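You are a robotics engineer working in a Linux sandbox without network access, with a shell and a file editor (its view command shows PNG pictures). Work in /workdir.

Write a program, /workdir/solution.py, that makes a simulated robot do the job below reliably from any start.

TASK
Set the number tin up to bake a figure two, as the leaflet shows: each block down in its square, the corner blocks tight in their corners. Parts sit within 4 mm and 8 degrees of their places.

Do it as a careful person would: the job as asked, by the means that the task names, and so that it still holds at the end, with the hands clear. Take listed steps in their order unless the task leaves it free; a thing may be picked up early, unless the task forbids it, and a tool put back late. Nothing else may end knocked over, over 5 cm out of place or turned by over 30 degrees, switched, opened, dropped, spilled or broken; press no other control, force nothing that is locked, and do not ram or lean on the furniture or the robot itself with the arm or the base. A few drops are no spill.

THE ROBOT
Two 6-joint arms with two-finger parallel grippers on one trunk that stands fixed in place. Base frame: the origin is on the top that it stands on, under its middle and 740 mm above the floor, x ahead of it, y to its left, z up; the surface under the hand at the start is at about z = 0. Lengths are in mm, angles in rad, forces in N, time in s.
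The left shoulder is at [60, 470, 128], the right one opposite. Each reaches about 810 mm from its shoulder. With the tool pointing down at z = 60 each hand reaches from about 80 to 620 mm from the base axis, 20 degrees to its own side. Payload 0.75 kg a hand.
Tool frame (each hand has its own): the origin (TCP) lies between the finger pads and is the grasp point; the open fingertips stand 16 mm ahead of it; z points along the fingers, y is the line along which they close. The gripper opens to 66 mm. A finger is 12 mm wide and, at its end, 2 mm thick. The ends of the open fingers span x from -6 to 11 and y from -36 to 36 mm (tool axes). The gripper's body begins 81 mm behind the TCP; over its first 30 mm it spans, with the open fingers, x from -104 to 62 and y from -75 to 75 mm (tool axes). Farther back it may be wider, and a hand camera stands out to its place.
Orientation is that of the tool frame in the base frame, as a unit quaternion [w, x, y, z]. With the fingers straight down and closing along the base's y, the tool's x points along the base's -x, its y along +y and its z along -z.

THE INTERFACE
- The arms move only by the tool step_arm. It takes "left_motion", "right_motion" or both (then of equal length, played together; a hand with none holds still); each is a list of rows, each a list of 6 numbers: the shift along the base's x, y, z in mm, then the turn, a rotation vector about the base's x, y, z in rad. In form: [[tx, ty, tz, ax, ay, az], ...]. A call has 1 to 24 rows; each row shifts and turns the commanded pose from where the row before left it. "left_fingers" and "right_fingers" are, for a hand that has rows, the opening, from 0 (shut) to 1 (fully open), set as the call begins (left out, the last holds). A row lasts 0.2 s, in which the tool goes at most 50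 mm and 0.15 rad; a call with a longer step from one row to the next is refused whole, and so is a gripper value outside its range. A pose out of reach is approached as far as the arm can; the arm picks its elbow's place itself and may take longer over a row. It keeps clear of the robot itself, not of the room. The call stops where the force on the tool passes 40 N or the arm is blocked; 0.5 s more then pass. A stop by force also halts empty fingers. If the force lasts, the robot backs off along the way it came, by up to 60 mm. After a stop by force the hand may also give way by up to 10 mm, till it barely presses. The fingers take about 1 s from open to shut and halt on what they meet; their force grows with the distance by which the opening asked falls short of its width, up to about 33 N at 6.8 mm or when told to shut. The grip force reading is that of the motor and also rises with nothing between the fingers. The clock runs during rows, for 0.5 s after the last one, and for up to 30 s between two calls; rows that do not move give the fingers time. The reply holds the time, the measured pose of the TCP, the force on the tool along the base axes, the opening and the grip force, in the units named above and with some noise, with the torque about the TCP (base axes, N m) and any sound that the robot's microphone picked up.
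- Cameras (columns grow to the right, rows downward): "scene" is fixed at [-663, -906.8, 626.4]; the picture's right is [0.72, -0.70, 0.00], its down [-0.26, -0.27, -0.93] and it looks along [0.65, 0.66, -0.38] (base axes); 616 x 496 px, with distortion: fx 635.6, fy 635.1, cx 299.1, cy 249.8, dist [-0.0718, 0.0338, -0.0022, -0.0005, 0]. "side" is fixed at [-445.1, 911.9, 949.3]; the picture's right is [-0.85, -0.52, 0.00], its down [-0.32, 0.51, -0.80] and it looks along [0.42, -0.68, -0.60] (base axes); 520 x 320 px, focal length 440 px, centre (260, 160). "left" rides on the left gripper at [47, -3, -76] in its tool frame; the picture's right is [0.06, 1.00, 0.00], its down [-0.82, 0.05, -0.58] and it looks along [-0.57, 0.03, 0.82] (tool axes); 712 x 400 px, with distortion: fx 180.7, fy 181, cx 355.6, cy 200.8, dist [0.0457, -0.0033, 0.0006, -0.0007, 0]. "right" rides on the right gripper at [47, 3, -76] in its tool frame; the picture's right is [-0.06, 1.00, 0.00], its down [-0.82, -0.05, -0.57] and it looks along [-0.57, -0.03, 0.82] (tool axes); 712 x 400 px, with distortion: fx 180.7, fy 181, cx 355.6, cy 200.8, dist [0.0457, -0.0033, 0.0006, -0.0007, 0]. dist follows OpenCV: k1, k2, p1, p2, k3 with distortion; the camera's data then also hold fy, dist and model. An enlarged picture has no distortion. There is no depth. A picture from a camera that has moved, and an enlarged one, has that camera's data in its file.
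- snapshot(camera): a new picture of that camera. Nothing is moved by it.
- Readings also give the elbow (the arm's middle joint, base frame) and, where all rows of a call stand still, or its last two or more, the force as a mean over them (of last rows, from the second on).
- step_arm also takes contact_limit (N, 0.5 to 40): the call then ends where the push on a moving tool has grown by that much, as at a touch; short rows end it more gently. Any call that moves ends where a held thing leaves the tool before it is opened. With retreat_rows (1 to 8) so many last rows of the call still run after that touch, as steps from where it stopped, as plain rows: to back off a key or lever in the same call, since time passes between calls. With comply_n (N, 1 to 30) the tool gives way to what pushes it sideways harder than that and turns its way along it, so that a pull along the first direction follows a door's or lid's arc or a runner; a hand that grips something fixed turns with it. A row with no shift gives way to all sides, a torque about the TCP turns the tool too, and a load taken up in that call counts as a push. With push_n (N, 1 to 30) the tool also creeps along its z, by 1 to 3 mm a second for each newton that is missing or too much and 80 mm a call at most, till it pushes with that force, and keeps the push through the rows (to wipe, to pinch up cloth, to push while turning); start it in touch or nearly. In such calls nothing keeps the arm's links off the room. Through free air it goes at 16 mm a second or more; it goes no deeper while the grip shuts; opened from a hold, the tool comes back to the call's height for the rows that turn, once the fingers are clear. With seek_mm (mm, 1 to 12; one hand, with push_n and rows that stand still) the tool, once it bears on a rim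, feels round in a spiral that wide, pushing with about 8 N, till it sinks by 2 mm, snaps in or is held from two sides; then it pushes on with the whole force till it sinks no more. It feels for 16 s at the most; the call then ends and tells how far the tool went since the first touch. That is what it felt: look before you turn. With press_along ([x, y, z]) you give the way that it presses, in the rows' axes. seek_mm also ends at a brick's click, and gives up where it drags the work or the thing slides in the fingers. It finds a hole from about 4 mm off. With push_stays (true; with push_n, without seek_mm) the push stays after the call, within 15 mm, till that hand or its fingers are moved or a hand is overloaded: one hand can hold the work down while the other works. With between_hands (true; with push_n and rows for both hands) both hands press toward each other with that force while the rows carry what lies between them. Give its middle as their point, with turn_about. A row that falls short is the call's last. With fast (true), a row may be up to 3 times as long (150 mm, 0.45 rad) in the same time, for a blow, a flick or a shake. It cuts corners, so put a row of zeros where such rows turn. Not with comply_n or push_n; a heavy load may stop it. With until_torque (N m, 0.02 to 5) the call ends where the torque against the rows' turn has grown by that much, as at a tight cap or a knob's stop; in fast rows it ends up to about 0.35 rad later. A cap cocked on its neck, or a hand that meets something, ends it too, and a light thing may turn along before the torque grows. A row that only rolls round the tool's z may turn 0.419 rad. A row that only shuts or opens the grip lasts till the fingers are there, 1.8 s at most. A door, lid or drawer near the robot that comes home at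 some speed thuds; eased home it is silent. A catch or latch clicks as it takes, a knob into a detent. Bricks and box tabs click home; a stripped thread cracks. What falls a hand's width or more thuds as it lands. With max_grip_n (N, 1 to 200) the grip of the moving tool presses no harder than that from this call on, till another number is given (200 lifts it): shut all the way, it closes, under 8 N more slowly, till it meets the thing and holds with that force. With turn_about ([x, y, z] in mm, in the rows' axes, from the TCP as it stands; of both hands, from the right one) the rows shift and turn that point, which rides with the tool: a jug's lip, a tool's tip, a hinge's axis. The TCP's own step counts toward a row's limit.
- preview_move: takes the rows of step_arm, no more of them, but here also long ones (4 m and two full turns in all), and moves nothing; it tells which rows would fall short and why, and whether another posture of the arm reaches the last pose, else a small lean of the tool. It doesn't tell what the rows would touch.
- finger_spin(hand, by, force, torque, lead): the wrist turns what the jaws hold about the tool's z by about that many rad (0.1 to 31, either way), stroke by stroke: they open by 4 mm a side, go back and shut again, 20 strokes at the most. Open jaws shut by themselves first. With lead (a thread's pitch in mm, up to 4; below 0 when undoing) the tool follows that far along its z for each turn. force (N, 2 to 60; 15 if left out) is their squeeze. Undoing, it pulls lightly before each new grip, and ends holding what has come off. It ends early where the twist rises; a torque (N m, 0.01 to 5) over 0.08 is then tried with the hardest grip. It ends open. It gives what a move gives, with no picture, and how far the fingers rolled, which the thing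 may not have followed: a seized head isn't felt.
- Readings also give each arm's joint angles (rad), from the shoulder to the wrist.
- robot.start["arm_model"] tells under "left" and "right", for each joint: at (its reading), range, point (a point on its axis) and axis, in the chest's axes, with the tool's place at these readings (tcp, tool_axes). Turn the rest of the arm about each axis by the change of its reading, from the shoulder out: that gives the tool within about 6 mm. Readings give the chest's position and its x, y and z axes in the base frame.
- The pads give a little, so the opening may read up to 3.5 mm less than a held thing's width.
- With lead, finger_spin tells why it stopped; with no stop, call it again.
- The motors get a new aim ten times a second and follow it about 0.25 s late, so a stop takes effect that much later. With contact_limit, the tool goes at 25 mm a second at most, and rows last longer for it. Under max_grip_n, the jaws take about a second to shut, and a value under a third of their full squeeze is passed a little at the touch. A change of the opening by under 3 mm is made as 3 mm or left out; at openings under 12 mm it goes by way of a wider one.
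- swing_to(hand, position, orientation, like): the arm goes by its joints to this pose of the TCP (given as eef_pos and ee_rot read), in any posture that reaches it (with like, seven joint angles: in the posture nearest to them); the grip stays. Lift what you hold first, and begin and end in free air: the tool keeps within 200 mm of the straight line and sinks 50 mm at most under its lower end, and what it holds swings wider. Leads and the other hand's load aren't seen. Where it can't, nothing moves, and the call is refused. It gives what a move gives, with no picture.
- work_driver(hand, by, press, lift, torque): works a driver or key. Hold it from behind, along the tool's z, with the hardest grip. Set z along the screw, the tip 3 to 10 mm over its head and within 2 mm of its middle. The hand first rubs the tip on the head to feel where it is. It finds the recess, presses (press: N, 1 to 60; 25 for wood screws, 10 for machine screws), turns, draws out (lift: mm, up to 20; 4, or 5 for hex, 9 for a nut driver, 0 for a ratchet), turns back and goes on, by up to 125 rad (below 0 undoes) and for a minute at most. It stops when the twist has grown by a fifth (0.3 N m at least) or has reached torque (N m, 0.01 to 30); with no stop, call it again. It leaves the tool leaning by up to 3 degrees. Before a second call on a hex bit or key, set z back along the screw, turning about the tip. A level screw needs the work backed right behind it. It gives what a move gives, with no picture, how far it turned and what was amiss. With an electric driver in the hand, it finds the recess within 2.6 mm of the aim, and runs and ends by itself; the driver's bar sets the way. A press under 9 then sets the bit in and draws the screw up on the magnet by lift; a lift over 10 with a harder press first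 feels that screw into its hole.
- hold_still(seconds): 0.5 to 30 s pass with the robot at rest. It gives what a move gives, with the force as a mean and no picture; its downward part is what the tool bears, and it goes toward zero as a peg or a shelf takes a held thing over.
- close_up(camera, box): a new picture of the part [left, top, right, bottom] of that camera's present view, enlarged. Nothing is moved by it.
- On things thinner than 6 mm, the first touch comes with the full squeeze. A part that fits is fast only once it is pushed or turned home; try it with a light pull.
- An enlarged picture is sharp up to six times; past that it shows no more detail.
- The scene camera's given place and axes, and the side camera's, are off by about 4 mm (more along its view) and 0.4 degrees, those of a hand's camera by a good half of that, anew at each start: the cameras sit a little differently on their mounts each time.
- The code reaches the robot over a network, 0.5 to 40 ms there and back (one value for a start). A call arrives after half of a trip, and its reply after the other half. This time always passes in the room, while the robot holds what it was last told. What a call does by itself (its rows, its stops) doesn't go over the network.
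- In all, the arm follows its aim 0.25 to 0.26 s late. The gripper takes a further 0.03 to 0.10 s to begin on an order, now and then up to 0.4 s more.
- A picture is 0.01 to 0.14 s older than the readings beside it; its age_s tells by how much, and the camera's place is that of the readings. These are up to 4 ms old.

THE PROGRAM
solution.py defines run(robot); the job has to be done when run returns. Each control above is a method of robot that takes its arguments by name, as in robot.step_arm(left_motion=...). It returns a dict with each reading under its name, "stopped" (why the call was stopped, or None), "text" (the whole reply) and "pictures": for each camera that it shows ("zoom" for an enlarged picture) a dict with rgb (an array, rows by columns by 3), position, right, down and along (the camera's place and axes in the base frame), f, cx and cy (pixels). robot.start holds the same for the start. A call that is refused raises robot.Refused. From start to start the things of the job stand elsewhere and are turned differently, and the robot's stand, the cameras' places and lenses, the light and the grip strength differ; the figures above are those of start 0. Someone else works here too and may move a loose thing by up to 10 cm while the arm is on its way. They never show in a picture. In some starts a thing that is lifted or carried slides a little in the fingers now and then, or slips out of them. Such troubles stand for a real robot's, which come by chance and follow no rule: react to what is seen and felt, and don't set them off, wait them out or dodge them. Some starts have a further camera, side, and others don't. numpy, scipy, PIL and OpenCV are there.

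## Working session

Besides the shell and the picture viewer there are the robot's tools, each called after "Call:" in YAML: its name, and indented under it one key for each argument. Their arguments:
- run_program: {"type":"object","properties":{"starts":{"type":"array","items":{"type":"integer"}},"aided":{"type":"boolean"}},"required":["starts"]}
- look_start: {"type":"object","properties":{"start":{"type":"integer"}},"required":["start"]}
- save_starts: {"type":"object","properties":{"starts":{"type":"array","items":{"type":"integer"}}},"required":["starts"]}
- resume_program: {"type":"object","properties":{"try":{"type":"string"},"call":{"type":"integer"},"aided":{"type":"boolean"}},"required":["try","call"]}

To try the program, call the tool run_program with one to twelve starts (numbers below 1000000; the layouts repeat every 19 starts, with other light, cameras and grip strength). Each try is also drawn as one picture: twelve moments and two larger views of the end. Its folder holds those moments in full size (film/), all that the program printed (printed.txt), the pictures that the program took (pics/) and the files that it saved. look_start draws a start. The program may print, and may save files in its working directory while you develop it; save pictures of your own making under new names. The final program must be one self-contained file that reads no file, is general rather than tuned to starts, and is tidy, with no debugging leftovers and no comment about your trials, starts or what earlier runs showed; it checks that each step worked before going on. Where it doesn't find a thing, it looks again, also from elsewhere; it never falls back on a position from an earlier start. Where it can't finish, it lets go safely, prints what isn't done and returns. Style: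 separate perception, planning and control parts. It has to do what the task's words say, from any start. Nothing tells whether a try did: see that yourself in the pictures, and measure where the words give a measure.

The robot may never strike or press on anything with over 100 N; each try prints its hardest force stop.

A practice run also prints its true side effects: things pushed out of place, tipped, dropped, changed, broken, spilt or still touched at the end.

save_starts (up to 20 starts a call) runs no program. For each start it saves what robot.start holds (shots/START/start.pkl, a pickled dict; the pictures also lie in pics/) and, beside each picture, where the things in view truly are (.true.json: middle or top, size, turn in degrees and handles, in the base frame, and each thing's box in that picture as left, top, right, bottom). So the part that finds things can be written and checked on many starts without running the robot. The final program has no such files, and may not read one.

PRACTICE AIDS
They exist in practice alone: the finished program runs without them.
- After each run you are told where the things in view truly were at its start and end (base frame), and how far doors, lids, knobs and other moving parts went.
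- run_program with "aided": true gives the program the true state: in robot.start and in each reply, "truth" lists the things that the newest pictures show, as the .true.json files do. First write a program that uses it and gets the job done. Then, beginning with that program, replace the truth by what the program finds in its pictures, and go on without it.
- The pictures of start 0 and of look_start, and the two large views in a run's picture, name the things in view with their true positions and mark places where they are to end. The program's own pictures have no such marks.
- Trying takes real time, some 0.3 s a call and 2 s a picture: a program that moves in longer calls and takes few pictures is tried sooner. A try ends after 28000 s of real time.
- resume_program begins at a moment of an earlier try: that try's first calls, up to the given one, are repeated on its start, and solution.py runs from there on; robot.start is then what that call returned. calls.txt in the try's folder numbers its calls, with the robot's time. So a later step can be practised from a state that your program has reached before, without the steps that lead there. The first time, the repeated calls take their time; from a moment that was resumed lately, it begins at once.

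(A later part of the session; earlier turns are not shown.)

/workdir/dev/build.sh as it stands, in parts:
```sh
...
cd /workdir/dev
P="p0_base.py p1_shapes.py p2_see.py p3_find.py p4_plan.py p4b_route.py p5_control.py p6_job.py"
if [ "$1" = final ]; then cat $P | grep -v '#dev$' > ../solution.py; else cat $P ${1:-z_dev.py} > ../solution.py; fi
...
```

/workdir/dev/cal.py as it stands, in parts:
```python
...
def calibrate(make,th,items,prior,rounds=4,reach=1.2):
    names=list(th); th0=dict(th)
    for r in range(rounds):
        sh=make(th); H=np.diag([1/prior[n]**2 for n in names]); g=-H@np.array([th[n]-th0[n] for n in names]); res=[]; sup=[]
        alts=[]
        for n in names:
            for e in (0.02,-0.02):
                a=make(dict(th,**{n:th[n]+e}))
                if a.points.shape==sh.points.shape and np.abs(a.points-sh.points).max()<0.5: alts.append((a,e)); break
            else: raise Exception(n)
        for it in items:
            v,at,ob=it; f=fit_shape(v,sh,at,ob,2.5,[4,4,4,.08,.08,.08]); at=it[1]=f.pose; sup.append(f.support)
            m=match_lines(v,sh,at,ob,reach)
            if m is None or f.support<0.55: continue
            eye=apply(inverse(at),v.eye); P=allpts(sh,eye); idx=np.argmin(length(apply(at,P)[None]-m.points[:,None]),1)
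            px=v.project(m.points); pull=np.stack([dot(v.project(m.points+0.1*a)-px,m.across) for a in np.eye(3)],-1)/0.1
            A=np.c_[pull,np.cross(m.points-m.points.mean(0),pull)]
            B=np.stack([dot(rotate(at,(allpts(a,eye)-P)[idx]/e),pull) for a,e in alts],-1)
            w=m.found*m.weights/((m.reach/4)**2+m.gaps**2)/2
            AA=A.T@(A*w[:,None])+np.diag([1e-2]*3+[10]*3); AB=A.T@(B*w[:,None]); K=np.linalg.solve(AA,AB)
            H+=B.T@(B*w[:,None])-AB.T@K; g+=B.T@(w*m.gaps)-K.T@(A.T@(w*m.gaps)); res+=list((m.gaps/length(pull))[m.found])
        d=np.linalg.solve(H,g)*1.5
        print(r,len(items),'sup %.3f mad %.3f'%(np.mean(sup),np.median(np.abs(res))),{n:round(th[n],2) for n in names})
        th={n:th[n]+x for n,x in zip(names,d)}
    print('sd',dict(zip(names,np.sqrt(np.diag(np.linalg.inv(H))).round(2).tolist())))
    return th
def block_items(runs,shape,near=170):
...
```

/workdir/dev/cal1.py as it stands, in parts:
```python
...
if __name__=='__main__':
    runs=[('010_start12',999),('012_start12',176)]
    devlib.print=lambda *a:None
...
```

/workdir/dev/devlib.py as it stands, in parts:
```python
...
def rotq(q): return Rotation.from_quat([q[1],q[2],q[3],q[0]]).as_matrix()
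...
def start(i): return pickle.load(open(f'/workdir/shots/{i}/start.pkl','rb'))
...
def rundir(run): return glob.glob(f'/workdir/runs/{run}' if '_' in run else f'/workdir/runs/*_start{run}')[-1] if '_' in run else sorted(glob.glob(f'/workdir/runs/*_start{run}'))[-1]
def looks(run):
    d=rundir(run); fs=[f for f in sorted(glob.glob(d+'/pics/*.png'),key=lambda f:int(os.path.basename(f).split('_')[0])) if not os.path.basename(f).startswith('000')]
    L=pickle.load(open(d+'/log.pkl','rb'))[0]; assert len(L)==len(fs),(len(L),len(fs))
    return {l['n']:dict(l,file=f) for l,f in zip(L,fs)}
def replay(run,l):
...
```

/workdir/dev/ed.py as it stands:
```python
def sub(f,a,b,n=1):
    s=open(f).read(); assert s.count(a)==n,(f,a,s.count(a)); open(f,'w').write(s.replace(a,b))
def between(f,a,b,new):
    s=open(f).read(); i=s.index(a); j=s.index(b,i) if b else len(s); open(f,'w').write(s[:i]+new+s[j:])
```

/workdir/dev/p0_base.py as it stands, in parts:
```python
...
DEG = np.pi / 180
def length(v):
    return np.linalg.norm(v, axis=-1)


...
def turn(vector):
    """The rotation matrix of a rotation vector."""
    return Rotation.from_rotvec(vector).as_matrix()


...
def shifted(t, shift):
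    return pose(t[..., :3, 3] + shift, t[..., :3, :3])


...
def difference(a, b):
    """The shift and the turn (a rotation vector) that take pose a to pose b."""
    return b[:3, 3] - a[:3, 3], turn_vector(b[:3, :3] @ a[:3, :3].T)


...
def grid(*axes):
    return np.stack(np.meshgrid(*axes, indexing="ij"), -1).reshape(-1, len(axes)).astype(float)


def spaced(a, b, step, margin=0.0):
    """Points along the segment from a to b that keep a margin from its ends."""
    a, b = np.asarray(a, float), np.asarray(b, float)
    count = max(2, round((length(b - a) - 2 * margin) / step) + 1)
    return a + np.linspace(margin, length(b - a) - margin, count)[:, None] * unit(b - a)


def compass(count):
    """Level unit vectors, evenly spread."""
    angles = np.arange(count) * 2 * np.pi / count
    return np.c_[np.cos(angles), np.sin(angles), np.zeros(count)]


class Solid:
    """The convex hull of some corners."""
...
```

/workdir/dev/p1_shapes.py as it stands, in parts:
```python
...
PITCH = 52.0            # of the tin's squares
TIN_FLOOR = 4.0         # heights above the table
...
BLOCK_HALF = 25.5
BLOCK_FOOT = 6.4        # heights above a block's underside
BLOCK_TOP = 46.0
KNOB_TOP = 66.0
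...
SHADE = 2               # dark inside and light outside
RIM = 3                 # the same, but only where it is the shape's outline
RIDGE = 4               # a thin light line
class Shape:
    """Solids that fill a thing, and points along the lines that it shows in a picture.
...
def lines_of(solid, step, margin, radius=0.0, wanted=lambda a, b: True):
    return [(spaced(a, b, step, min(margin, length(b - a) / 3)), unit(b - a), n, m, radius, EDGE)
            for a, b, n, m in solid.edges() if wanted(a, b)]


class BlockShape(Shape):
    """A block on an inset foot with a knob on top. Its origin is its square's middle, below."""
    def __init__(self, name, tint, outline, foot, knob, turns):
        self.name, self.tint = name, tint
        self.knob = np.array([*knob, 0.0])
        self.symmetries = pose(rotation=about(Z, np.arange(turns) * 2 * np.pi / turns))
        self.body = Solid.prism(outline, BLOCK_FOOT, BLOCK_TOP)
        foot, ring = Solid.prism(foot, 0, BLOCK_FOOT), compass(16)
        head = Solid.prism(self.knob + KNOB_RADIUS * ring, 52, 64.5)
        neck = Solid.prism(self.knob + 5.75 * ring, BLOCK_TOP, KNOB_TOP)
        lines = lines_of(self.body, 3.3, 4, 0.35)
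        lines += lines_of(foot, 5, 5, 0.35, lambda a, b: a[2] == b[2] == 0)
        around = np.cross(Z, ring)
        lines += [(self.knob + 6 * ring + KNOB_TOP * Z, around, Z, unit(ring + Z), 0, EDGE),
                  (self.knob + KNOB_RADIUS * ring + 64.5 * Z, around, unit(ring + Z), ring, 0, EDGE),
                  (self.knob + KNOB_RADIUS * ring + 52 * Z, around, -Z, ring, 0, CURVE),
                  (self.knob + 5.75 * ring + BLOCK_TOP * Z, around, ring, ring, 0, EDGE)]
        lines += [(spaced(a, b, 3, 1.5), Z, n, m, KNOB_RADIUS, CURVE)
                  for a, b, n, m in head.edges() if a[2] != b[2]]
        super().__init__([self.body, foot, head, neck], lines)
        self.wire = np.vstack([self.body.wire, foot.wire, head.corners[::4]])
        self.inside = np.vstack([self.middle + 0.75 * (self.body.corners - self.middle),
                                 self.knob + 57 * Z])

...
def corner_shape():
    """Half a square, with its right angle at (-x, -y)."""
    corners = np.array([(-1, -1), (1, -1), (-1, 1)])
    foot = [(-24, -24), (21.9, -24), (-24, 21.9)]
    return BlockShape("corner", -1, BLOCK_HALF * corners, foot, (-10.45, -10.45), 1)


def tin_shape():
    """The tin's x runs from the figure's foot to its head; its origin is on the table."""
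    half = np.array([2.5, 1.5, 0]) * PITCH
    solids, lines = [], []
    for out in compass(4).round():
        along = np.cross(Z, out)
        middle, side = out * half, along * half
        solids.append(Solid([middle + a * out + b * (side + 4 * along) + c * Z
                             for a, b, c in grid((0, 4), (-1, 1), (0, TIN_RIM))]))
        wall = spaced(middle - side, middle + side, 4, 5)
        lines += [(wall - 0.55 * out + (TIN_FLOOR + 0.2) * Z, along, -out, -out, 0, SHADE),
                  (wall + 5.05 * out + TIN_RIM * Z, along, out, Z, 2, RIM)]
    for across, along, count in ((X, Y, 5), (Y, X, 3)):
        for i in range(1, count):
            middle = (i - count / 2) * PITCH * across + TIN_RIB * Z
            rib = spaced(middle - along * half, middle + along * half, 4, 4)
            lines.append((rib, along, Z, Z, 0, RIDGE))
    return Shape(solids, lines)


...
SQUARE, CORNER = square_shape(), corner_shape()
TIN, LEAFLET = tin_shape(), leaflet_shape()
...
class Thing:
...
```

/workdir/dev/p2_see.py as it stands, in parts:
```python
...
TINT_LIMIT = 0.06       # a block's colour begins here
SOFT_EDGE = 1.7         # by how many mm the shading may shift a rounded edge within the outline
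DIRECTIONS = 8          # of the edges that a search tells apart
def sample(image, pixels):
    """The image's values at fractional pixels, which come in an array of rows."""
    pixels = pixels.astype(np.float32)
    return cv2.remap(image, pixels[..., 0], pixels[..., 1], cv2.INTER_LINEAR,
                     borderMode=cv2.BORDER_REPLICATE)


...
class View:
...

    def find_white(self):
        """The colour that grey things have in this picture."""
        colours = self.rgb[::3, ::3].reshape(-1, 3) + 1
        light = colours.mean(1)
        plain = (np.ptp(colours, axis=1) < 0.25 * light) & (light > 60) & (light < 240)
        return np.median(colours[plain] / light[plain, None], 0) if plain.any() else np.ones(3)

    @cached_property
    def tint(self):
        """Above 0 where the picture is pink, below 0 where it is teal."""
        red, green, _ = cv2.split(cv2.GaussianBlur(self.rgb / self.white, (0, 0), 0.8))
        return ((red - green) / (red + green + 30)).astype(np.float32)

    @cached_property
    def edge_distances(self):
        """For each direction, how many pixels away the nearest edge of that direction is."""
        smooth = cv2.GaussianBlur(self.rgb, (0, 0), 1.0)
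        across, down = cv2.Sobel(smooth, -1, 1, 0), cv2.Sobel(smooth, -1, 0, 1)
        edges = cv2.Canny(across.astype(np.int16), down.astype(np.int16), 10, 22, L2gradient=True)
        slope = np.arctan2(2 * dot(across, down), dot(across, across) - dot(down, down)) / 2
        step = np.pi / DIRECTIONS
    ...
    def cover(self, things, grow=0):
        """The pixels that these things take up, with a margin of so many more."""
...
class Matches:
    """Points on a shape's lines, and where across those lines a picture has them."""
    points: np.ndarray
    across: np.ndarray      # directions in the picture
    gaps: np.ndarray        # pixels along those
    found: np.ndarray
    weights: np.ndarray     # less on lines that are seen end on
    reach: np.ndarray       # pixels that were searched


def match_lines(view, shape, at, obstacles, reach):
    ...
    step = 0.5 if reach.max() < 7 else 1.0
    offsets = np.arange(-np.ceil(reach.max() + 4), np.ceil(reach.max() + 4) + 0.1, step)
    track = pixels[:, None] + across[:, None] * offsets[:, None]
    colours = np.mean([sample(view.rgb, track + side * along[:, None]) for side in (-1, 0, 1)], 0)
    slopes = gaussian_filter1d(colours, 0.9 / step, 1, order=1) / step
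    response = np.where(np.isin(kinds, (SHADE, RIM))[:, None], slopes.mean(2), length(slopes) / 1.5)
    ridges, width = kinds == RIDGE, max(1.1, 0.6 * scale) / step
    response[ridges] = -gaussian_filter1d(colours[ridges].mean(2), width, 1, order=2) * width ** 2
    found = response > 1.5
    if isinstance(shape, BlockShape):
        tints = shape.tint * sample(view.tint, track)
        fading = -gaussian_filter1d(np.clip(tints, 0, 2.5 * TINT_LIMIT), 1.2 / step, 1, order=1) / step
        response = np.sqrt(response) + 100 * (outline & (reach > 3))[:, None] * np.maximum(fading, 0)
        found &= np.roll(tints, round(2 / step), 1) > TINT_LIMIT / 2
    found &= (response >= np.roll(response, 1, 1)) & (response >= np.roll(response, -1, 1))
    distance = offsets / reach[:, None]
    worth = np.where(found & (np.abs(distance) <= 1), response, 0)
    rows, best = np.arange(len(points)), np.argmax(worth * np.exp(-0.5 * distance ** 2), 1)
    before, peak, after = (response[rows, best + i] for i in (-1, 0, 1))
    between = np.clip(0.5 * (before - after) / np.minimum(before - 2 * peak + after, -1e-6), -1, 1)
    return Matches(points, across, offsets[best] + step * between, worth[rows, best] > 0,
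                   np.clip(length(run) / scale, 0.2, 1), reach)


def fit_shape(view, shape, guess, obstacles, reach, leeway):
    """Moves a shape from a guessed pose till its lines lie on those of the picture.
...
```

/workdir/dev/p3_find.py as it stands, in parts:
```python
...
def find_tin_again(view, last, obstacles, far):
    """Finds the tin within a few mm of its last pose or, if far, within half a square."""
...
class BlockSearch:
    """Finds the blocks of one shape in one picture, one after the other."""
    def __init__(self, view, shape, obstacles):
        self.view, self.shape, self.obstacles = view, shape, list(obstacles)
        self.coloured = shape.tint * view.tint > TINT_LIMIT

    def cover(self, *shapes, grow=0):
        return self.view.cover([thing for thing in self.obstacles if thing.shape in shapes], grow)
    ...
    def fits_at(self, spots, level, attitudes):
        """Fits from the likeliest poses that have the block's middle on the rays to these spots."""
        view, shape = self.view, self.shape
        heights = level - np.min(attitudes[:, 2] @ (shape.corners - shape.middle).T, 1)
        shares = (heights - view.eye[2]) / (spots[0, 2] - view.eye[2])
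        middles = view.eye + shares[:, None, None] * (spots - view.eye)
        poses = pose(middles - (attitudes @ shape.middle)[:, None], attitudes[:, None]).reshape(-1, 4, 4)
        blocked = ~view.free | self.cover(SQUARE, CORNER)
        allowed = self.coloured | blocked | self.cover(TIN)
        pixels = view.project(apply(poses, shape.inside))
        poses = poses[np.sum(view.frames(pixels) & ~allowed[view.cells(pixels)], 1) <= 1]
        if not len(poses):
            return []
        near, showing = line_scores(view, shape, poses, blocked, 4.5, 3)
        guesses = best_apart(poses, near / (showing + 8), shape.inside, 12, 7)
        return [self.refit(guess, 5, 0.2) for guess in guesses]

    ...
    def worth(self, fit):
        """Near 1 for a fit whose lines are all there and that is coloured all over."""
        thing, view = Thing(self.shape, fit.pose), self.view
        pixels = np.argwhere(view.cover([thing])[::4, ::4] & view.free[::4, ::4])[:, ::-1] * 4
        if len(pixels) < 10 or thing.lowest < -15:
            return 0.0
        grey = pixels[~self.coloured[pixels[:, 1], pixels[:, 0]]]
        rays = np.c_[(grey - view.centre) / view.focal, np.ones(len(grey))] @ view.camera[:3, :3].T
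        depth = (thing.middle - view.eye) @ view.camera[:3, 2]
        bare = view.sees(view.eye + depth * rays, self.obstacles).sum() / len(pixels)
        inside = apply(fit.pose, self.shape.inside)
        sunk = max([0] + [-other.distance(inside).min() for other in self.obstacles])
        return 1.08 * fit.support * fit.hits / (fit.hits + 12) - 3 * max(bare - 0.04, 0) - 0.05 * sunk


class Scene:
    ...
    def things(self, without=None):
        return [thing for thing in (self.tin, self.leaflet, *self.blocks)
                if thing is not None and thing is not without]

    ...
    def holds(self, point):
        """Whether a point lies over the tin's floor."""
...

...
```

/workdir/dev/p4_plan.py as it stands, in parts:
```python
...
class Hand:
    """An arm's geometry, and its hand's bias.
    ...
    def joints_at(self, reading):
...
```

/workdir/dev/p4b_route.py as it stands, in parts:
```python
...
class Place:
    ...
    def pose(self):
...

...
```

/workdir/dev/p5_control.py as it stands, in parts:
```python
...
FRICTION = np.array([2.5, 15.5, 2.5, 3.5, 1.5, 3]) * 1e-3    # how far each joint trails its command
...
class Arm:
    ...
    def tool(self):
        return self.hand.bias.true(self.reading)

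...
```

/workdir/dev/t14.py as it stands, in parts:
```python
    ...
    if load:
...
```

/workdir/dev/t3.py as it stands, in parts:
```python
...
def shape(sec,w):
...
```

```bash
cd /workdir/dev; sed -i "s/{n:round(th\[n\],2) for n in names}/{n:round(float(th[n]),2) for n in names} if r==rounds-1 else ''/" cal.py; cat > cal2.py <<'E'
from cal1 import *
devlib.print=lambda *a:None
runs=[('010_start12',999),('012_start12',176)]
I=block_items(runs,CORNER,220); t=dict(base,hyp=0,fhyp=-2.1,kn=-10.45,top=45,foot=4); prior={n:0.6 for n in t}; prior['half']=0.01
calibrate(co,t,I,prior,5)
def tin(t):
    half = np.array([2.5, 1.5, 0]) * PITCH
    solids, lines = [], []
    for out in compass(4).round():
        along = np.cross(Z, out)
        middle, side = out * half, along * half
        solids.append(Solid([middle + a * out + b * (side + 4 * along) + c * Z for a, b, c in grid((0, 3.5), (-1, 1), (0, 48))]))
        wall = spaced(middle - side, middle + side, 4, 5)
        lines += [(wall + t['wo'] * out + t['wz'] * Z, along, -out, -out, 0, SHADE), (wall + t['ro'] * out + t['rz'] * Z, along, out, Z, t['rr'], RIM)]
    for across, along, count in ((X, Y, 5), (Y, X, 3)):
        for i in range(1, count):
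            middle = (i - count / 2) * PITCH * across + t['rib'] * Z
            lines.append((spaced(middle - along * half, middle + along * half, 4, 4), along, Z, Z, 0, RIDGE))
    return Shape(solids, lines)
I=[]
for run,last in runs:
    for n,l in looks(run).items():
        if n>last or l['white'] is None: continue
        v,sc,load=replay(run,l); held=[Thing(load.shape,v.tool@load.pose)] if load else []
        if sc.tin and sc.holds(v.tool[:3,3]):
            f=find_tin_again(v,sc.tin.pose,sc.blocks+held,False)
            if f and f.support>0.8: I.append([v,f.pose,sc.blocks+held])
t=dict(wo=-.55,wz=4.2,ro=5.05,rz=50,rr=2,rib=5.5); prior={n:1 for n in t}; prior['rib']=0.01
calibrate(tin,t,I,prior,5)
E
time python cal2.py; python t14.py 012_start12 33 36 41 44 | head -20
```

```text
0 15 sup 0.867 mad 0.132 
1 15 sup 0.907 mad 0.091 
2 15 sup 0.909 mad 0.091 
3 15 sup 0.906 mad 0.091 
4 15 sup 0.907 mad 0.091 {'half': 25.5, 'fh': 24.0, 'foot': 3.47, 'top': 45.71, 'bot': 0.02, 'r': 0.17, 'fr': 0.61, 'kr': 7.51, 'k0': 51.74, 'k1': 64.32, 'nr': 5.89, 'tr': 6.02, 'hyp': -0.49, 'fhyp': -2.09, 'kn': -10.35}
sd {'half': 0.01, 'fh': 0.6, 'foot': 0.45, 'top': 0.18, 'bot': 0.56, 'r': 0.11, 'fr': 0.58, 'kr': 0.07, 'k0': 0.21, 'k1': 0.12, 'nr': 0.14, 'tr': 0.07, 'hyp': 0.38, 'fhyp': 0.46, 'kn': 0.13}
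0 62 sup 0.953 mad 0.040 
1 62 sup 0.954 mad 0.035 
2 62 sup 0.953 mad 0.035 
3 62 sup 0.954 mad 0.035 
4 62 sup 0.953 mad 0.035 {'wo': -0.81, 'wz': 4.61, 'ro': 4.91, 'rz': 50.17, 'rr': 2.15, 'rib': 5.5}
sd {'wo': 0.04, 'wz': 0.08, 'ro': 0.09, 'rz': 0.3, 'rr': 0.59, 'rib': 0.01}
real	0m11.478s
user	0m11.535s
sys	0m0.136s
Traceback (most recent call last):
  File "/workdir/dev/t14.py", line 4, in <module>
    v,sc,load=replay(run,L[n]); im=canvas(v); held=[]
                         ~^^^
KeyError: 33
```

```bash
cd /workdir/dev; sed -n '14,62p' ../runs/012_start12/log.txt | sed 's/force.*//'
```

```text
      new corner [ 191. -362.   23.] tilt 3
    [pic 12]
    [pic 14]
    [pic 16]
      corner at [ 362. -176.   32.] worth -0.44 hits 18 moved [ 8.  -6.6  0.6] [-4.7 -2.6 -3.6]
      corner at [ 185. -167.   26.] worth -0.26 hits 42 moved [ 3.8 -5.4  0.9] [-5.9  0.9  2.1]
      unseen corner [ 380. -160.   30.] shown 0.45 again True
      unseen corner [ 196. -146.   31.] shown 0.79 again True
      square at [314. 160.  30.] worth 0.04 hits 34 moved [ 7.8 -2.3 -0.1] [-2.3 -2.8  6.3]
      unseen square [324. 159.  31.] shown 1.00 again True
      new square [202. 261.  33.] tilt 0
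      square at [202. 261.  33.] worth -0.30 hits 56 moved [8.5 7.  4.7] [ 2.8 -9.8  3.2]
      unseen square [194. 262.  34.] shown 0.95 again True
      new square [221. 363.  36.] tilt 0
      new square [301. 320.  35.] tilt 1
upper left square: left cost 0.3 width 15.0 tilt 0 from [221. 363.  36.]
    [pic 19]
      square at [221. 363.  36.] worth 0.60 hits 72 moved [  4.1 -12.8   0.4] [-8.3 -0.   0.2]
      square at [301. 320.  35.] worth 0.42 hits 55 moved [  1.2 -10.9   0.8] [-8.9 -2.6  0.3]
      unseen square [224. 355.  35.] shown 1.00 again True
      unseen square [304. 312.  33.] shown 0.92 again True
    [pic 21]
      square at [224. 355.  35.] worth 0.88 hits 103 moved [ 1.9 -1.1  0.4] [-0.4 -0.4 -0.6]
      square at [304. 312.  33.] worth 0.71 hits 52 moved [ 0.7 -1.   0. ] [ 0.2  0.3 -0.2]
    [pic 23]
      square at [226. 354.  35.] worth 0.91 hits 94 moved [-0.4 -0.   0.1] [ 0.   0.3 -0.4]
   grasp miss [0.7 1.7 0. ]
   width 13.7
    [pic 26]
      held worth 0.80 hits 77 moved [ 0.5 -0.1  1.8] [-1.1  0.6 -0.2]
    [pic 29]
      held worth 0.83 hits 81 moved [ 0.  -1.1 -0.8] [-0.  -0.8 -0.1]
      tin far=True hits 229 support 0.93 moved [-10.7   0.7   1.1] [ 0.7  0.  -0.4]
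   high: off aim [  9.  -5. -12.] [-0.1 -2.   0.4]; off place [ 9. -9. 78.] 
    [pic 31]
      held worth 0.82 hits 78 moved [-0.4  0.4  0.4] [-0.1  0.3 -0.4]
      tin far=False hits 225 support 0.97 moved [ 0.   0.7 -0.4] [ 0.1 -0.2 -0.2]
   rim: off aim [ 3.7 -4.3  1.3] [-1.2 -0.   0.9]; off place [ 3.7 -8.3 57.3] 
    [pic 36]
      held worth 0.82 hits 80 moved [ 0.4 -0.1 -0.2] [-0.1 -0.   0.1]
      tin far=False hits 147 support 0.95 moved [-0.4  0.2  0.2] [-0.   0.  -0.3]
   low: off aim [-0.7 -0.5 -0.6] [0.1 0.1 0.1]; off place [-0.7 -4.5 11.4] 
    [pic 38]
      held worth 0.60 hits 61 moved [-3.1 -3.7 -6.5] [ 2.2 -6.3  0.5]
      tin far=False hits 154 support 0.95 moved [-0.2  0.1 -0. ] [-0.1  0.1 -0. ]
   over: off aim [ 4.1 -0.3  7. ] [ 3.1 -5.9 -0.2]; off place [ 4.1 -0.3 14. ] 
   settled [-0.1 -0.5 -0.5]
   pressed [-0.2 -3.3  4.9]
    [pic 42]
```

```bash
cd /workdir/dev; python t14.py 012_start12 36 38 42 44 >/dev/null
```

```text
(no output)
```

View /tmp/v.png

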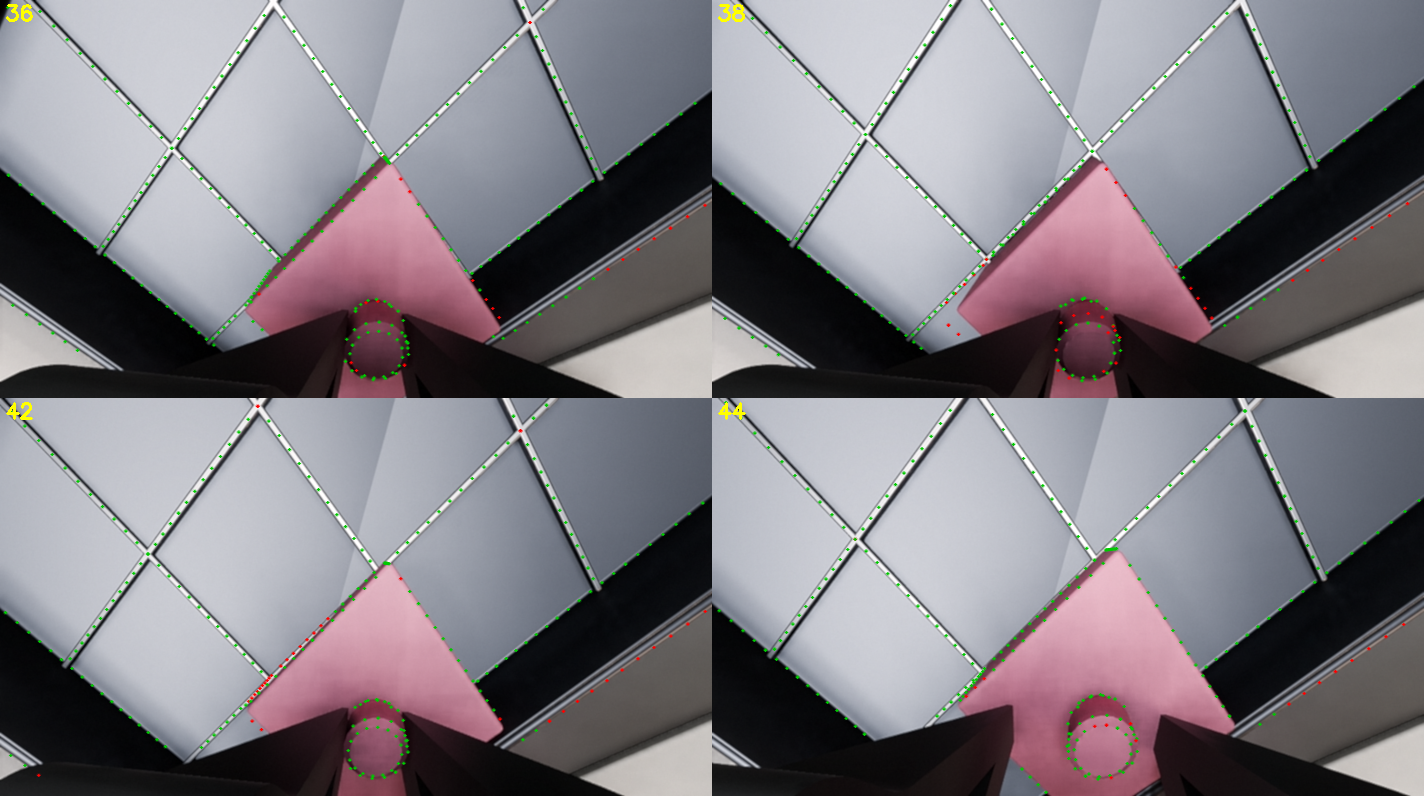

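```bash
cd /workdir/dev; cat > t17.py <<'E'
from devlib import *
rows=[]
for run in sys.argv[1:]:
    d=rundir(run); M=pickle.load(open(d+'/log.pkl','rb'))[1]; st=int(d.split('start')[1]); s=start(st%19)
    for side in ('left','right'):
        h=Hand(side,s['arm_model'][side],np.array(s['chest position'])); C=None; last=np.zeros(6); out=[]
        for n,k,r in M:
            T=pose(r[side+'_eef_pos'],rotq(r[side+'_ee_rot']))
            if C is None: C=pose(s[side+'_eef_pos'],rotq(s[side+'_ee_rot']))
            if side+'_motion' not in k: continue
            q0=h.joints_at(C)
            for row in k[side+'_motion']:
                a=h.joints_at(C); C=pose(C[:3,3]+row[:3],turn(row[3:])@C[:3,:3]); b=h.joints_at(C); last=np.where(np.abs(b-a)>2e-3,np.sign(b-a),last)
            q=h.joints_at(T); c=h.joints_at(C)
            if np.abs(c-q0).max()>0.08: out.append(np.r_[q,(c-q-last*FRICTION)*1e3,last,T[:3,3],r[side+'_gripper_width']])
        o=np.array(out); q=o[:,:6]; e=o[:,6:12]
        if len(o)<8: continue
        s2,s23=np.sin(q[:,1]),np.sin(q[:,1]+q[:,2]); print(run,side,len(o),'sd',e.std(0))
        for j in (1,2):
            A=np.c_[np.ones(len(o)),s2,s23,o[:,12+j],o[:,21]<20]; c=np.linalg.lstsq(A,e[:,j],rcond=None)[0]; print('  q',j+1,c,'res',(e[:,j]-A@c).std().round(1),'ranges',np.ptp(s2).round(2),np.ptp(s23).round(2))
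E
python t17.py 012_start12 010_start12
```

```text
012_start12 left 42 sd [ 9.27 10.78 18.6  17.   22.39 12.25]
  q 2 [ 87.43  -1.5  -98.46  -5.16   5.78] res 9.6 ranges 1.16 0.15
  q 3 [ 21.44 -24.46   1.42  -0.63 -10.88] res 13.7 ranges 1.16 0.15
012_start12 right 14 sd [ 8.47 17.88 27.37  7.71 17.98 14.83]
  q 2 [ 25.3  -28.36 -35.79   5.19  26.14] res 16.1 ranges 1.24 0.18
  q 3 [-61.77 -11.52  74.57   4.   -23.5 ] res 22.5 ranges 1.24 0.18
010_start12 left 36 sd [10.   12.71 12.98 18.21 15.25 12.06]
  q 2 [ 170.35   -6.4  -184.36   -7.03    5.85] res 9.0 ranges 1.14 0.15
  q 3 [-62.65 -13.26  86.29   0.95  -6.1 ] res 11.6 ranges 1.14 0.15
010_start12 right 14 sd [ 5.92 22.81 30.14  9.03 24.55  6.75]
  q 2 [ 286.63  -57.44 -299.51    0.76   13.64] res 11.6 ranges 1.15 0.13
  q 3 [-366.78   39.31  380.13    5.23   -4.19] res 22.6 ranges 1.15 0.13
```

```bash
cd /workdir/dev; cat > t17.py <<'E'
from devlib import *
for run in sys.argv[1:]:
    d=rundir(run); M=pickle.load(open(d+'/log.pkl','rb'))[1]; st=int(d.split('start')[1]); s=start(st%19)
    for side in ('left','right'):
        h=Hand(side,s['arm_model'][side],np.array(s['chest position'])); C=None; last=np.zeros(6); out=[]; G=[]; ns=[]
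        for n,k,r in M:
            T=pose(r[side+'_eef_pos'],rotq(r[side+'_ee_rot']))
            if C is None: C=pose(s[side+'_eef_pos'],rotq(s[side+'_ee_rot']))
            if side+'_motion' not in k: continue
            q0=h.joints_at(C)
            for row in k[side+'_motion']:
                a=h.joints_at(C); C=pose(C[:3,3]+row[:3],turn(row[3:])@C[:3,:3]); b=h.joints_at(C); last=np.where(np.abs(b-a)>2e-3,np.sign(b-a),last)
            q=h.joints_at(T); c=h.joints_at(C)
            if np.abs(c-q0).max()>0.08 and n<176 and len(k[side+'_motion'])<24:
                out.append(np.r_[q,(c-q-last*FRICTION)*1e3,last,T[:3,3],r[side+'_gripper_width']]); ns.append(n)
                G.append(np.stack([(h.joints_at(shifted(C,0.1*a))-c)*1e4 for a in np.eye(3)]+[(h.joints_at(C@pose(rotation=turn(1e-3*a)))-c)*1e3 for a in np.eye(3)],-1))
        o=np.array(out); q=o[:,:6]; e=o[:,6:12]; G=np.array(G); N=len(o)
        if N<6: continue
        s2,s23=np.sin(q[:,1]),np.sin(q[:,1]+q[:,2]); E=np.eye(6)
        F=[E[1]*s2[:,None],E[1]*s23[:,None],E[2]*s23[:,None]]+[E[j]*o[:,12+j,None] for j in range(6)]
        A=np.concatenate([G,np.stack(F,-1)],-1).reshape(N*6,-1); c=np.linalg.lstsq(A,e.ravel(),rcond=None)[0]; R=(e.ravel()-A@c).reshape(N,6)
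        print(run,side,N,'sd',e.std(0),'res',R.std(0),'\n  ',c)
        if run=='012_start12' and side=='left': print(np.c_[ns,q,e].round(1)[:22])
E
python t17.py 012_start12 010_start12
```

```text
012_start12 left 36 sd [ 9.49 10.99 18.25 17.68 22.28 12.52] res [2.95 5.39 5.91 2.49 4.01 4.33] 
   [ -0.05  -1.25  -9.71 -17.68  10.7    1.68 -15.26 -12.43  -7.91  -0.61  -4.31   3.29  -1.19   1.04  -1.3 ]
[[  1.    0.   -0.2   1.5  -0.    1.8   0.  -12.7   1.1  24.   20.  -17.2  -4.4]
 [ 11.   -0.5  -0.1   1.5   0.    1.8   1.1 -18.1 -34.4  37.7  15.7 -45.4 -16.5]
 [ 13.   -0.9   0.2   1.1  -0.    1.8   0.7 -14.  -28.1  36.3  24.9 -43.1 -13.2]
 [ 15.   -1.    0.4   0.9  -0.1   1.7   0.5 -10.9 -24.1  24.4  25.5 -33.9  -0.2]
 [ 18.   -0.6  -0.4   2.2   0.1   1.4   2.1  -7.5   0.3  28.3   0.4 -50.1 -11.7]
 [ 20.   -0.7  -0.2   2.2   0.    1.2   2.1   1.5  -9.5  25.9  -0.6 -59.4   0.7]
 [ 22.   -0.6  -0.2   2.3   0.    1.1   2.1  -3.   -8.3  27.3   2.1 -67.4  -3. ]
 [ 25.   -0.6  -0.3   2.1   0.    1.4   2.1 -11.1  -0.8  20.5   1.9 -49.2 -15.8]
 [ 28.   -1.    0.7   0.9   0.1   1.5  -1.8   7.3  -2.9 -14.6 -18.3  -2.2   6.6]
 [ 30.   -1.    0.7   1.    0.    1.4  -1.8   3.1  -4.6   2.4 -14.3 -11.    8.5]
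 [ 35.   -1.    0.7   1.1   0.1   1.3  -1.8   3.9  -1.4  -7.9 -16.1  -4.4   8. ]
 [ 39.   -1.    0.7   1.2  -0.1   1.3  -1.7   6.1   2.4 -10.5 -19.4  -1.1   7.3]
 [ 48.   -1.    0.7   1.2   0.    1.3  -1.8   5.2   3.3 -11.5 -15.4  -3.    9.7]
 [ 53.   -1.    0.6   1.1   0.    1.4  -1.8   2.5   2.7 -13.6 -15.9  -0.2   7.8]
 [ 57.   -1.   -0.1   1.9  -0.    1.4   1.1 -14.2   0.5  28.5  16.5 -46.4 -23.3]
 [ 59.   -1.   -0.    2.1   0.    1.1   1.1 -11.3  -2.3  23.3  19.2 -55.3 -17.9]
 [ 61.   -1.    0.    2.1   0.    1.    1.1 -14.9  -1.3  21.   22.1 -53.2 -28.5]
 [ 64.   -1.   -0.1   1.9   0.    1.3   1.1 -15.5  -5.9  20.8  16.9 -43.5 -19.8]
 [ 67.   -1.1   0.9   0.5   0.1   1.7  -1.9   6.4  -9.7  -9.6 -18.7  -1.8   0.1]
 [ 69.   -1.1   0.9   0.7   0.1   1.6  -1.8   4.9  -5.1 -15.8 -18.2   4.6   5.9]
 [ 72.   -1.1   0.9   0.8   0.1   1.5  -1.8   6.2  -0.1 -15.3 -18.8   2.1   2.2]
 [ 83.   -1.1   0.9   0.8   0.1   1.5  -1.8   2.4  -5.2  -4.3 -20.4  -8.9   0.4]]
012_start12 right 11 sd [ 3.55 10.8  14.58  7.12 12.03  9.53] res [3.39 4.4  5.57 3.76 5.46 5.17] 
   [  0.3   -0.52  -6.35  11.05  12.03  -0.69 -19.49  -9.76 -13.02  -0.59  -2.74   6.6   -2.4    1.57  -2.  ]
010_start12 left 33 sd [10.24 13.19 12.23 18.45 14.61 12.45] res [4.7  4.02 4.84 2.58 4.25 4.72] 
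   [ -0.    -0.31  -9.18 -18.08  10.51  -0.3  -16.82  -9.71  -8.79  -2.51  -3.87   4.16  -1.33   2.38  -1.81]
010_start12 right 13 sd [ 6.07 23.62 31.21  8.94 25.46  6.87] res [2.96 2.88 6.19 2.29 3.14 3.93] 
   [  0.52  -0.23  -5.18  13.25  10.01  -0.67 -20.72  -8.67 -10.94  -0.5   -2.77   1.61  -1.98  -1.82   0.62]
```

```bash
cd /workdir/dev; cp -r /workdir/dev /tmp/dev_bak1; python - <<'E'
from ed import *
f='p1_shapes.py'
sub(f,'BLOCK_FOOT = 6.4 ','BLOCK_FOOT = 3.7 ')
sub(f,'BLOCK_TOP = 46.0','BLOCK_TOP = 45.0')
sub(f,'KNOB_RADIUS * ring, 52, 64.5)','KNOB_RADIUS * ring, 51.5, 64)')
sub(f,'ring + 64.5 * Z','ring + 64 * Z')
sub(f,'ring + 52 * Z','ring + 51.5 * Z')
sub(f,'lines_of(self.body, 3.3, 4, 0.35)','lines_of(self.body, 3.3, 4, 0.5)')
sub(f,'lines_of(foot, 5, 5, 0.35,','lines_of(foot, 5, 5, 0.5,')
sub(f,'''    corners = np.array([(-1, -1), (1, -1), (-1, 1)])
    foot = [(-24, -24), (21.9, -24), (-24, 21.9)]
    return BlockShape("corner", -1, BLOCK_HALF * corners, foot, (-10.45, -10.45), 1)''','''    outline = [(-BLOCK_HALF, -BLOCK_HALF), (25.1, -BLOCK_HALF), (-BLOCK_HALF, 25.1)]
    foot = [(-24, -24), (21.9, -24), (-24, 21.9)]
    return BlockShape("corner", -1, outline, foot, (-10.4, -10.4), 1)''')
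sub(f,'wall - 0.55 * out + (TIN_FLOOR + 0.2) * Z','wall - 0.8 * out + (TIN_FLOOR + 0.6) * Z')
sub(f,'wall + 5.05 * out','wall + 4.9 * out')
f='p2_see.py'
sub(f,"SOFT_EDGE =","DARK = 22               # below this brightness a picture tells neither colours nor edges for sure\nSOFT_EDGE =")
sub(f,'''    @cached_property
    def edge_distances''','''    @cached_property
    def brightness(self):
        return cv2.GaussianBlur(self.rgb, (0, 0), 1.0).max(2)

    @cached_property
    def edge_distances''')
sub(f,'''        found &= np.roll(tints, round(2 / step), 1) > TINT_LIMIT / 2
''','''        found &= np.roll((tints > TINT_LIMIT / 2) | (light < DARK / 2), round(2 / step), 1)
''')
sub(f,'''    found = response > 1.5
''','''    found, light = response > 1.5, sample(view.brightness, track)
''')
sub(f,'''    return Matches(points, across, offsets[best] + step * between, worth[rows, best] > 0,
                   np.clip(length(run) / scale, 0.2, 1), reach)''','''    found = worth[rows, best] > 0
    lit = found | (light[:, np.abs(offsets) <= 4].max(1) > DARK)
    weights = np.clip(length(run) / scale, 0.2, 1) * np.where(lit, 1, 0.2)
    return Matches(points, across, offsets[best] + step * between, found, weights, reach)''')
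sub(f,"# less on lines that are seen end on","# less on lines that are seen end on or lie in the dark")
f='p3_find.py'
sub(f,'''        self.coloured = shape.tint * view.tint > TINT_LIMIT
''','''        self.coloured = shape.tint * view.tint > TINT_LIMIT
        self.bare = ~self.coloured & (view.brightness > DARK)
''')
sub(f,"allowed = self.coloured | blocked | self.cover(TIN)","allowed = self.coloured | blocked | self.cover(TIN)")
sub(f,"grey = pixels[~self.coloured[pixels[:, 1], pixels[:, 0]]]","grey = pixels[self.bare[pixels[:, 1], pixels[:, 0]]]")
E
cat > t18.py <<'E'
from devlib import *
import devlib
# held fits along a run, chained, against truth
for run in sys.argv[1:]:
    for n,l in looks(run).items():
        if not l['load']: continue
        v,sc,load=replay(run,l); S=BlockSearch(v,load.shape,sc.things()); g=v.tool@load.pose; s=''
        for reach,lee in ((1.5,[.5]*3+[.008]*3),(3,[4]*3+[.06]*3),(6,[8]*3+[.15]*3)):
            f=fit_shape(v,load.shape,g,sc.things(),reach,lee); d=difference(g,f.pose); s+=f' | {S.worth(f):.2f} {f.hits:3d} {length(d[0]):4.1f} {length(d[1])/DEG:4.1f}'
        print(n,load.shape.name[0],s)
E
python t18.py 012_start12
```

```text
26 s  | 0.81  78  0.7  0.7 | 0.82  79  1.1  1.0 | 0.82  79  1.1  1.0
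29 s  | 0.85  82  1.0  0.4 | 0.85  82  2.0  1.2 | 0.83  81  2.0  1.2
31 s  | 0.83  80  0.8  0.2 | 0.82  79  0.8  0.4 | 0.82  79  0.8  0.4
36 s  | 0.83  80  0.5  0.1 | 0.84  82  0.9  0.3 | 0.85  81  1.0  0.4
38 s  | 0.80  77  0.3  0.5 | 0.79  76  0.4  0.5 | 0.58  50 10.3  9.0
42 s  | 0.24  36  0.2  0.5 | 0.85  79  6.9  4.6 | 0.83  78  7.0  4.6
47 s  | 0.86  84  0.7  0.8 | 0.86  84  1.3  1.1 | 0.86  84  1.3  1.1
50 s  | 0.89  85  0.4  0.3 | 0.86  83  0.8  1.0 | 0.85  82  0.8  1.0
65 s  | 0.71  70  0.7  0.2 | 0.74  83  1.5  1.1 | 0.74  83  1.6  1.1
68 s  | 0.81  78  0.7  1.0 | 0.83  92  1.3  2.1 | 0.78  88  1.2  1.8
70 s  | 0.86  95  0.3  0.5 | 0.79  76  0.8  1.0 | 0.86  95  0.5  0.7
73 s  | 0.85  94  0.7  0.4 | 0.87  96  1.3  0.7 | 0.87  96  1.3  0.7
75 s  | 0.86  95  0.6  0.2 | 0.87  97  0.9  0.3 | 0.87  97  0.9  0.3
80 s  | 0.85  95  0.4  0.4 | 0.84  94  0.6  0.4 | 0.59  48 10.3  8.8
95 s  | 0.79  75  1.3  0.6 | 0.78  74  1.9  1.1 | 0.78  74  1.9  1.1
97 s  | 0.83  92  0.9  0.5 | 0.84  80  1.4  0.8 | 0.83  79  1.4  0.8
99 s  | 0.78  75  0.7  0.2 | 0.81  91  1.1  1.4 | 0.82  92  1.1  0.7
102 s  | 0.86  81  0.3  0.1 | 0.85  81  0.5  0.2 | 0.86  81  0.5  0.1
104 s  | 0.85  81  0.6  0.3 | 0.87  82  1.0  0.5 | 0.86  82  1.1  0.6
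107 s  | 0.86  82  0.6  0.3 | 0.86  82  0.9  0.6 | 0.86  82  0.9  0.6
126 s  | 0.84  93  0.9  0.6 | 0.86  95  1.4  0.8 | 0.86  95  1.5  0.7
129 s  | 0.78  87  0.9  0.3 | 0.78  74  1.2  0.4 | 0.78  74  1.3  0.4
131 s  | 0.75  72  0.2  0.2 | 0.77  86  0.5  1.0 | 0.77  86  0.5  1.1
134 s  | 0.84  93  0.3  0.4 | 0.85  93  0.4  0.5 | 0.75  72  0.9  1.1
136 s  | 0.74  72  0.5  0.5 | 0.75  73  0.6  0.7 | 0.58  55  7.3  5.4
141 s  | 0.67  65  0.4  0.4 | 0.80  89  1.5  2.7 | 0.82  91  1.5  2.7
146 s  | 0.64  72  1.3  0.6 | 0.72  70  0.8  2.4 | 0.78  75  1.3  2.2
151 s  | 0.83  76  0.4  0.4 | 0.81  74  0.9  2.0 | 0.83  75  1.0  2.1
170 c  | 0.85  90  1.6  0.5 | 0.86  91  1.7  0.5 | 0.86  91  1.7  0.5
172 c  | 0.78  83  0.7  0.6 | 0.77  83  0.7  0.8 | 0.78  83  0.7  0.8
174 c  | 0.79  85  1.1  1.0 | 0.78  83  1.4  2.5 | 0.78  83  1.5  2.8
179 c  | 0.71  72  0.9  0.7 | 0.85  80  0.7  2.0 | 0.86  81  0.7  2.0
182 c  | 0.03  23  0.3  0.2 | 0.16  39  2.2  3.1 | 0.11  44  4.8  6.4
188 c  | -1.55  19  0.2  0.2 | -1.67  27  3.6  3.9 | -1.63  31  7.4  4.9
193 c  | -1.38  11  0.2  0.1 | -1.15  10  0.7  1.8 | -1.91  11 10.3 11.5
```

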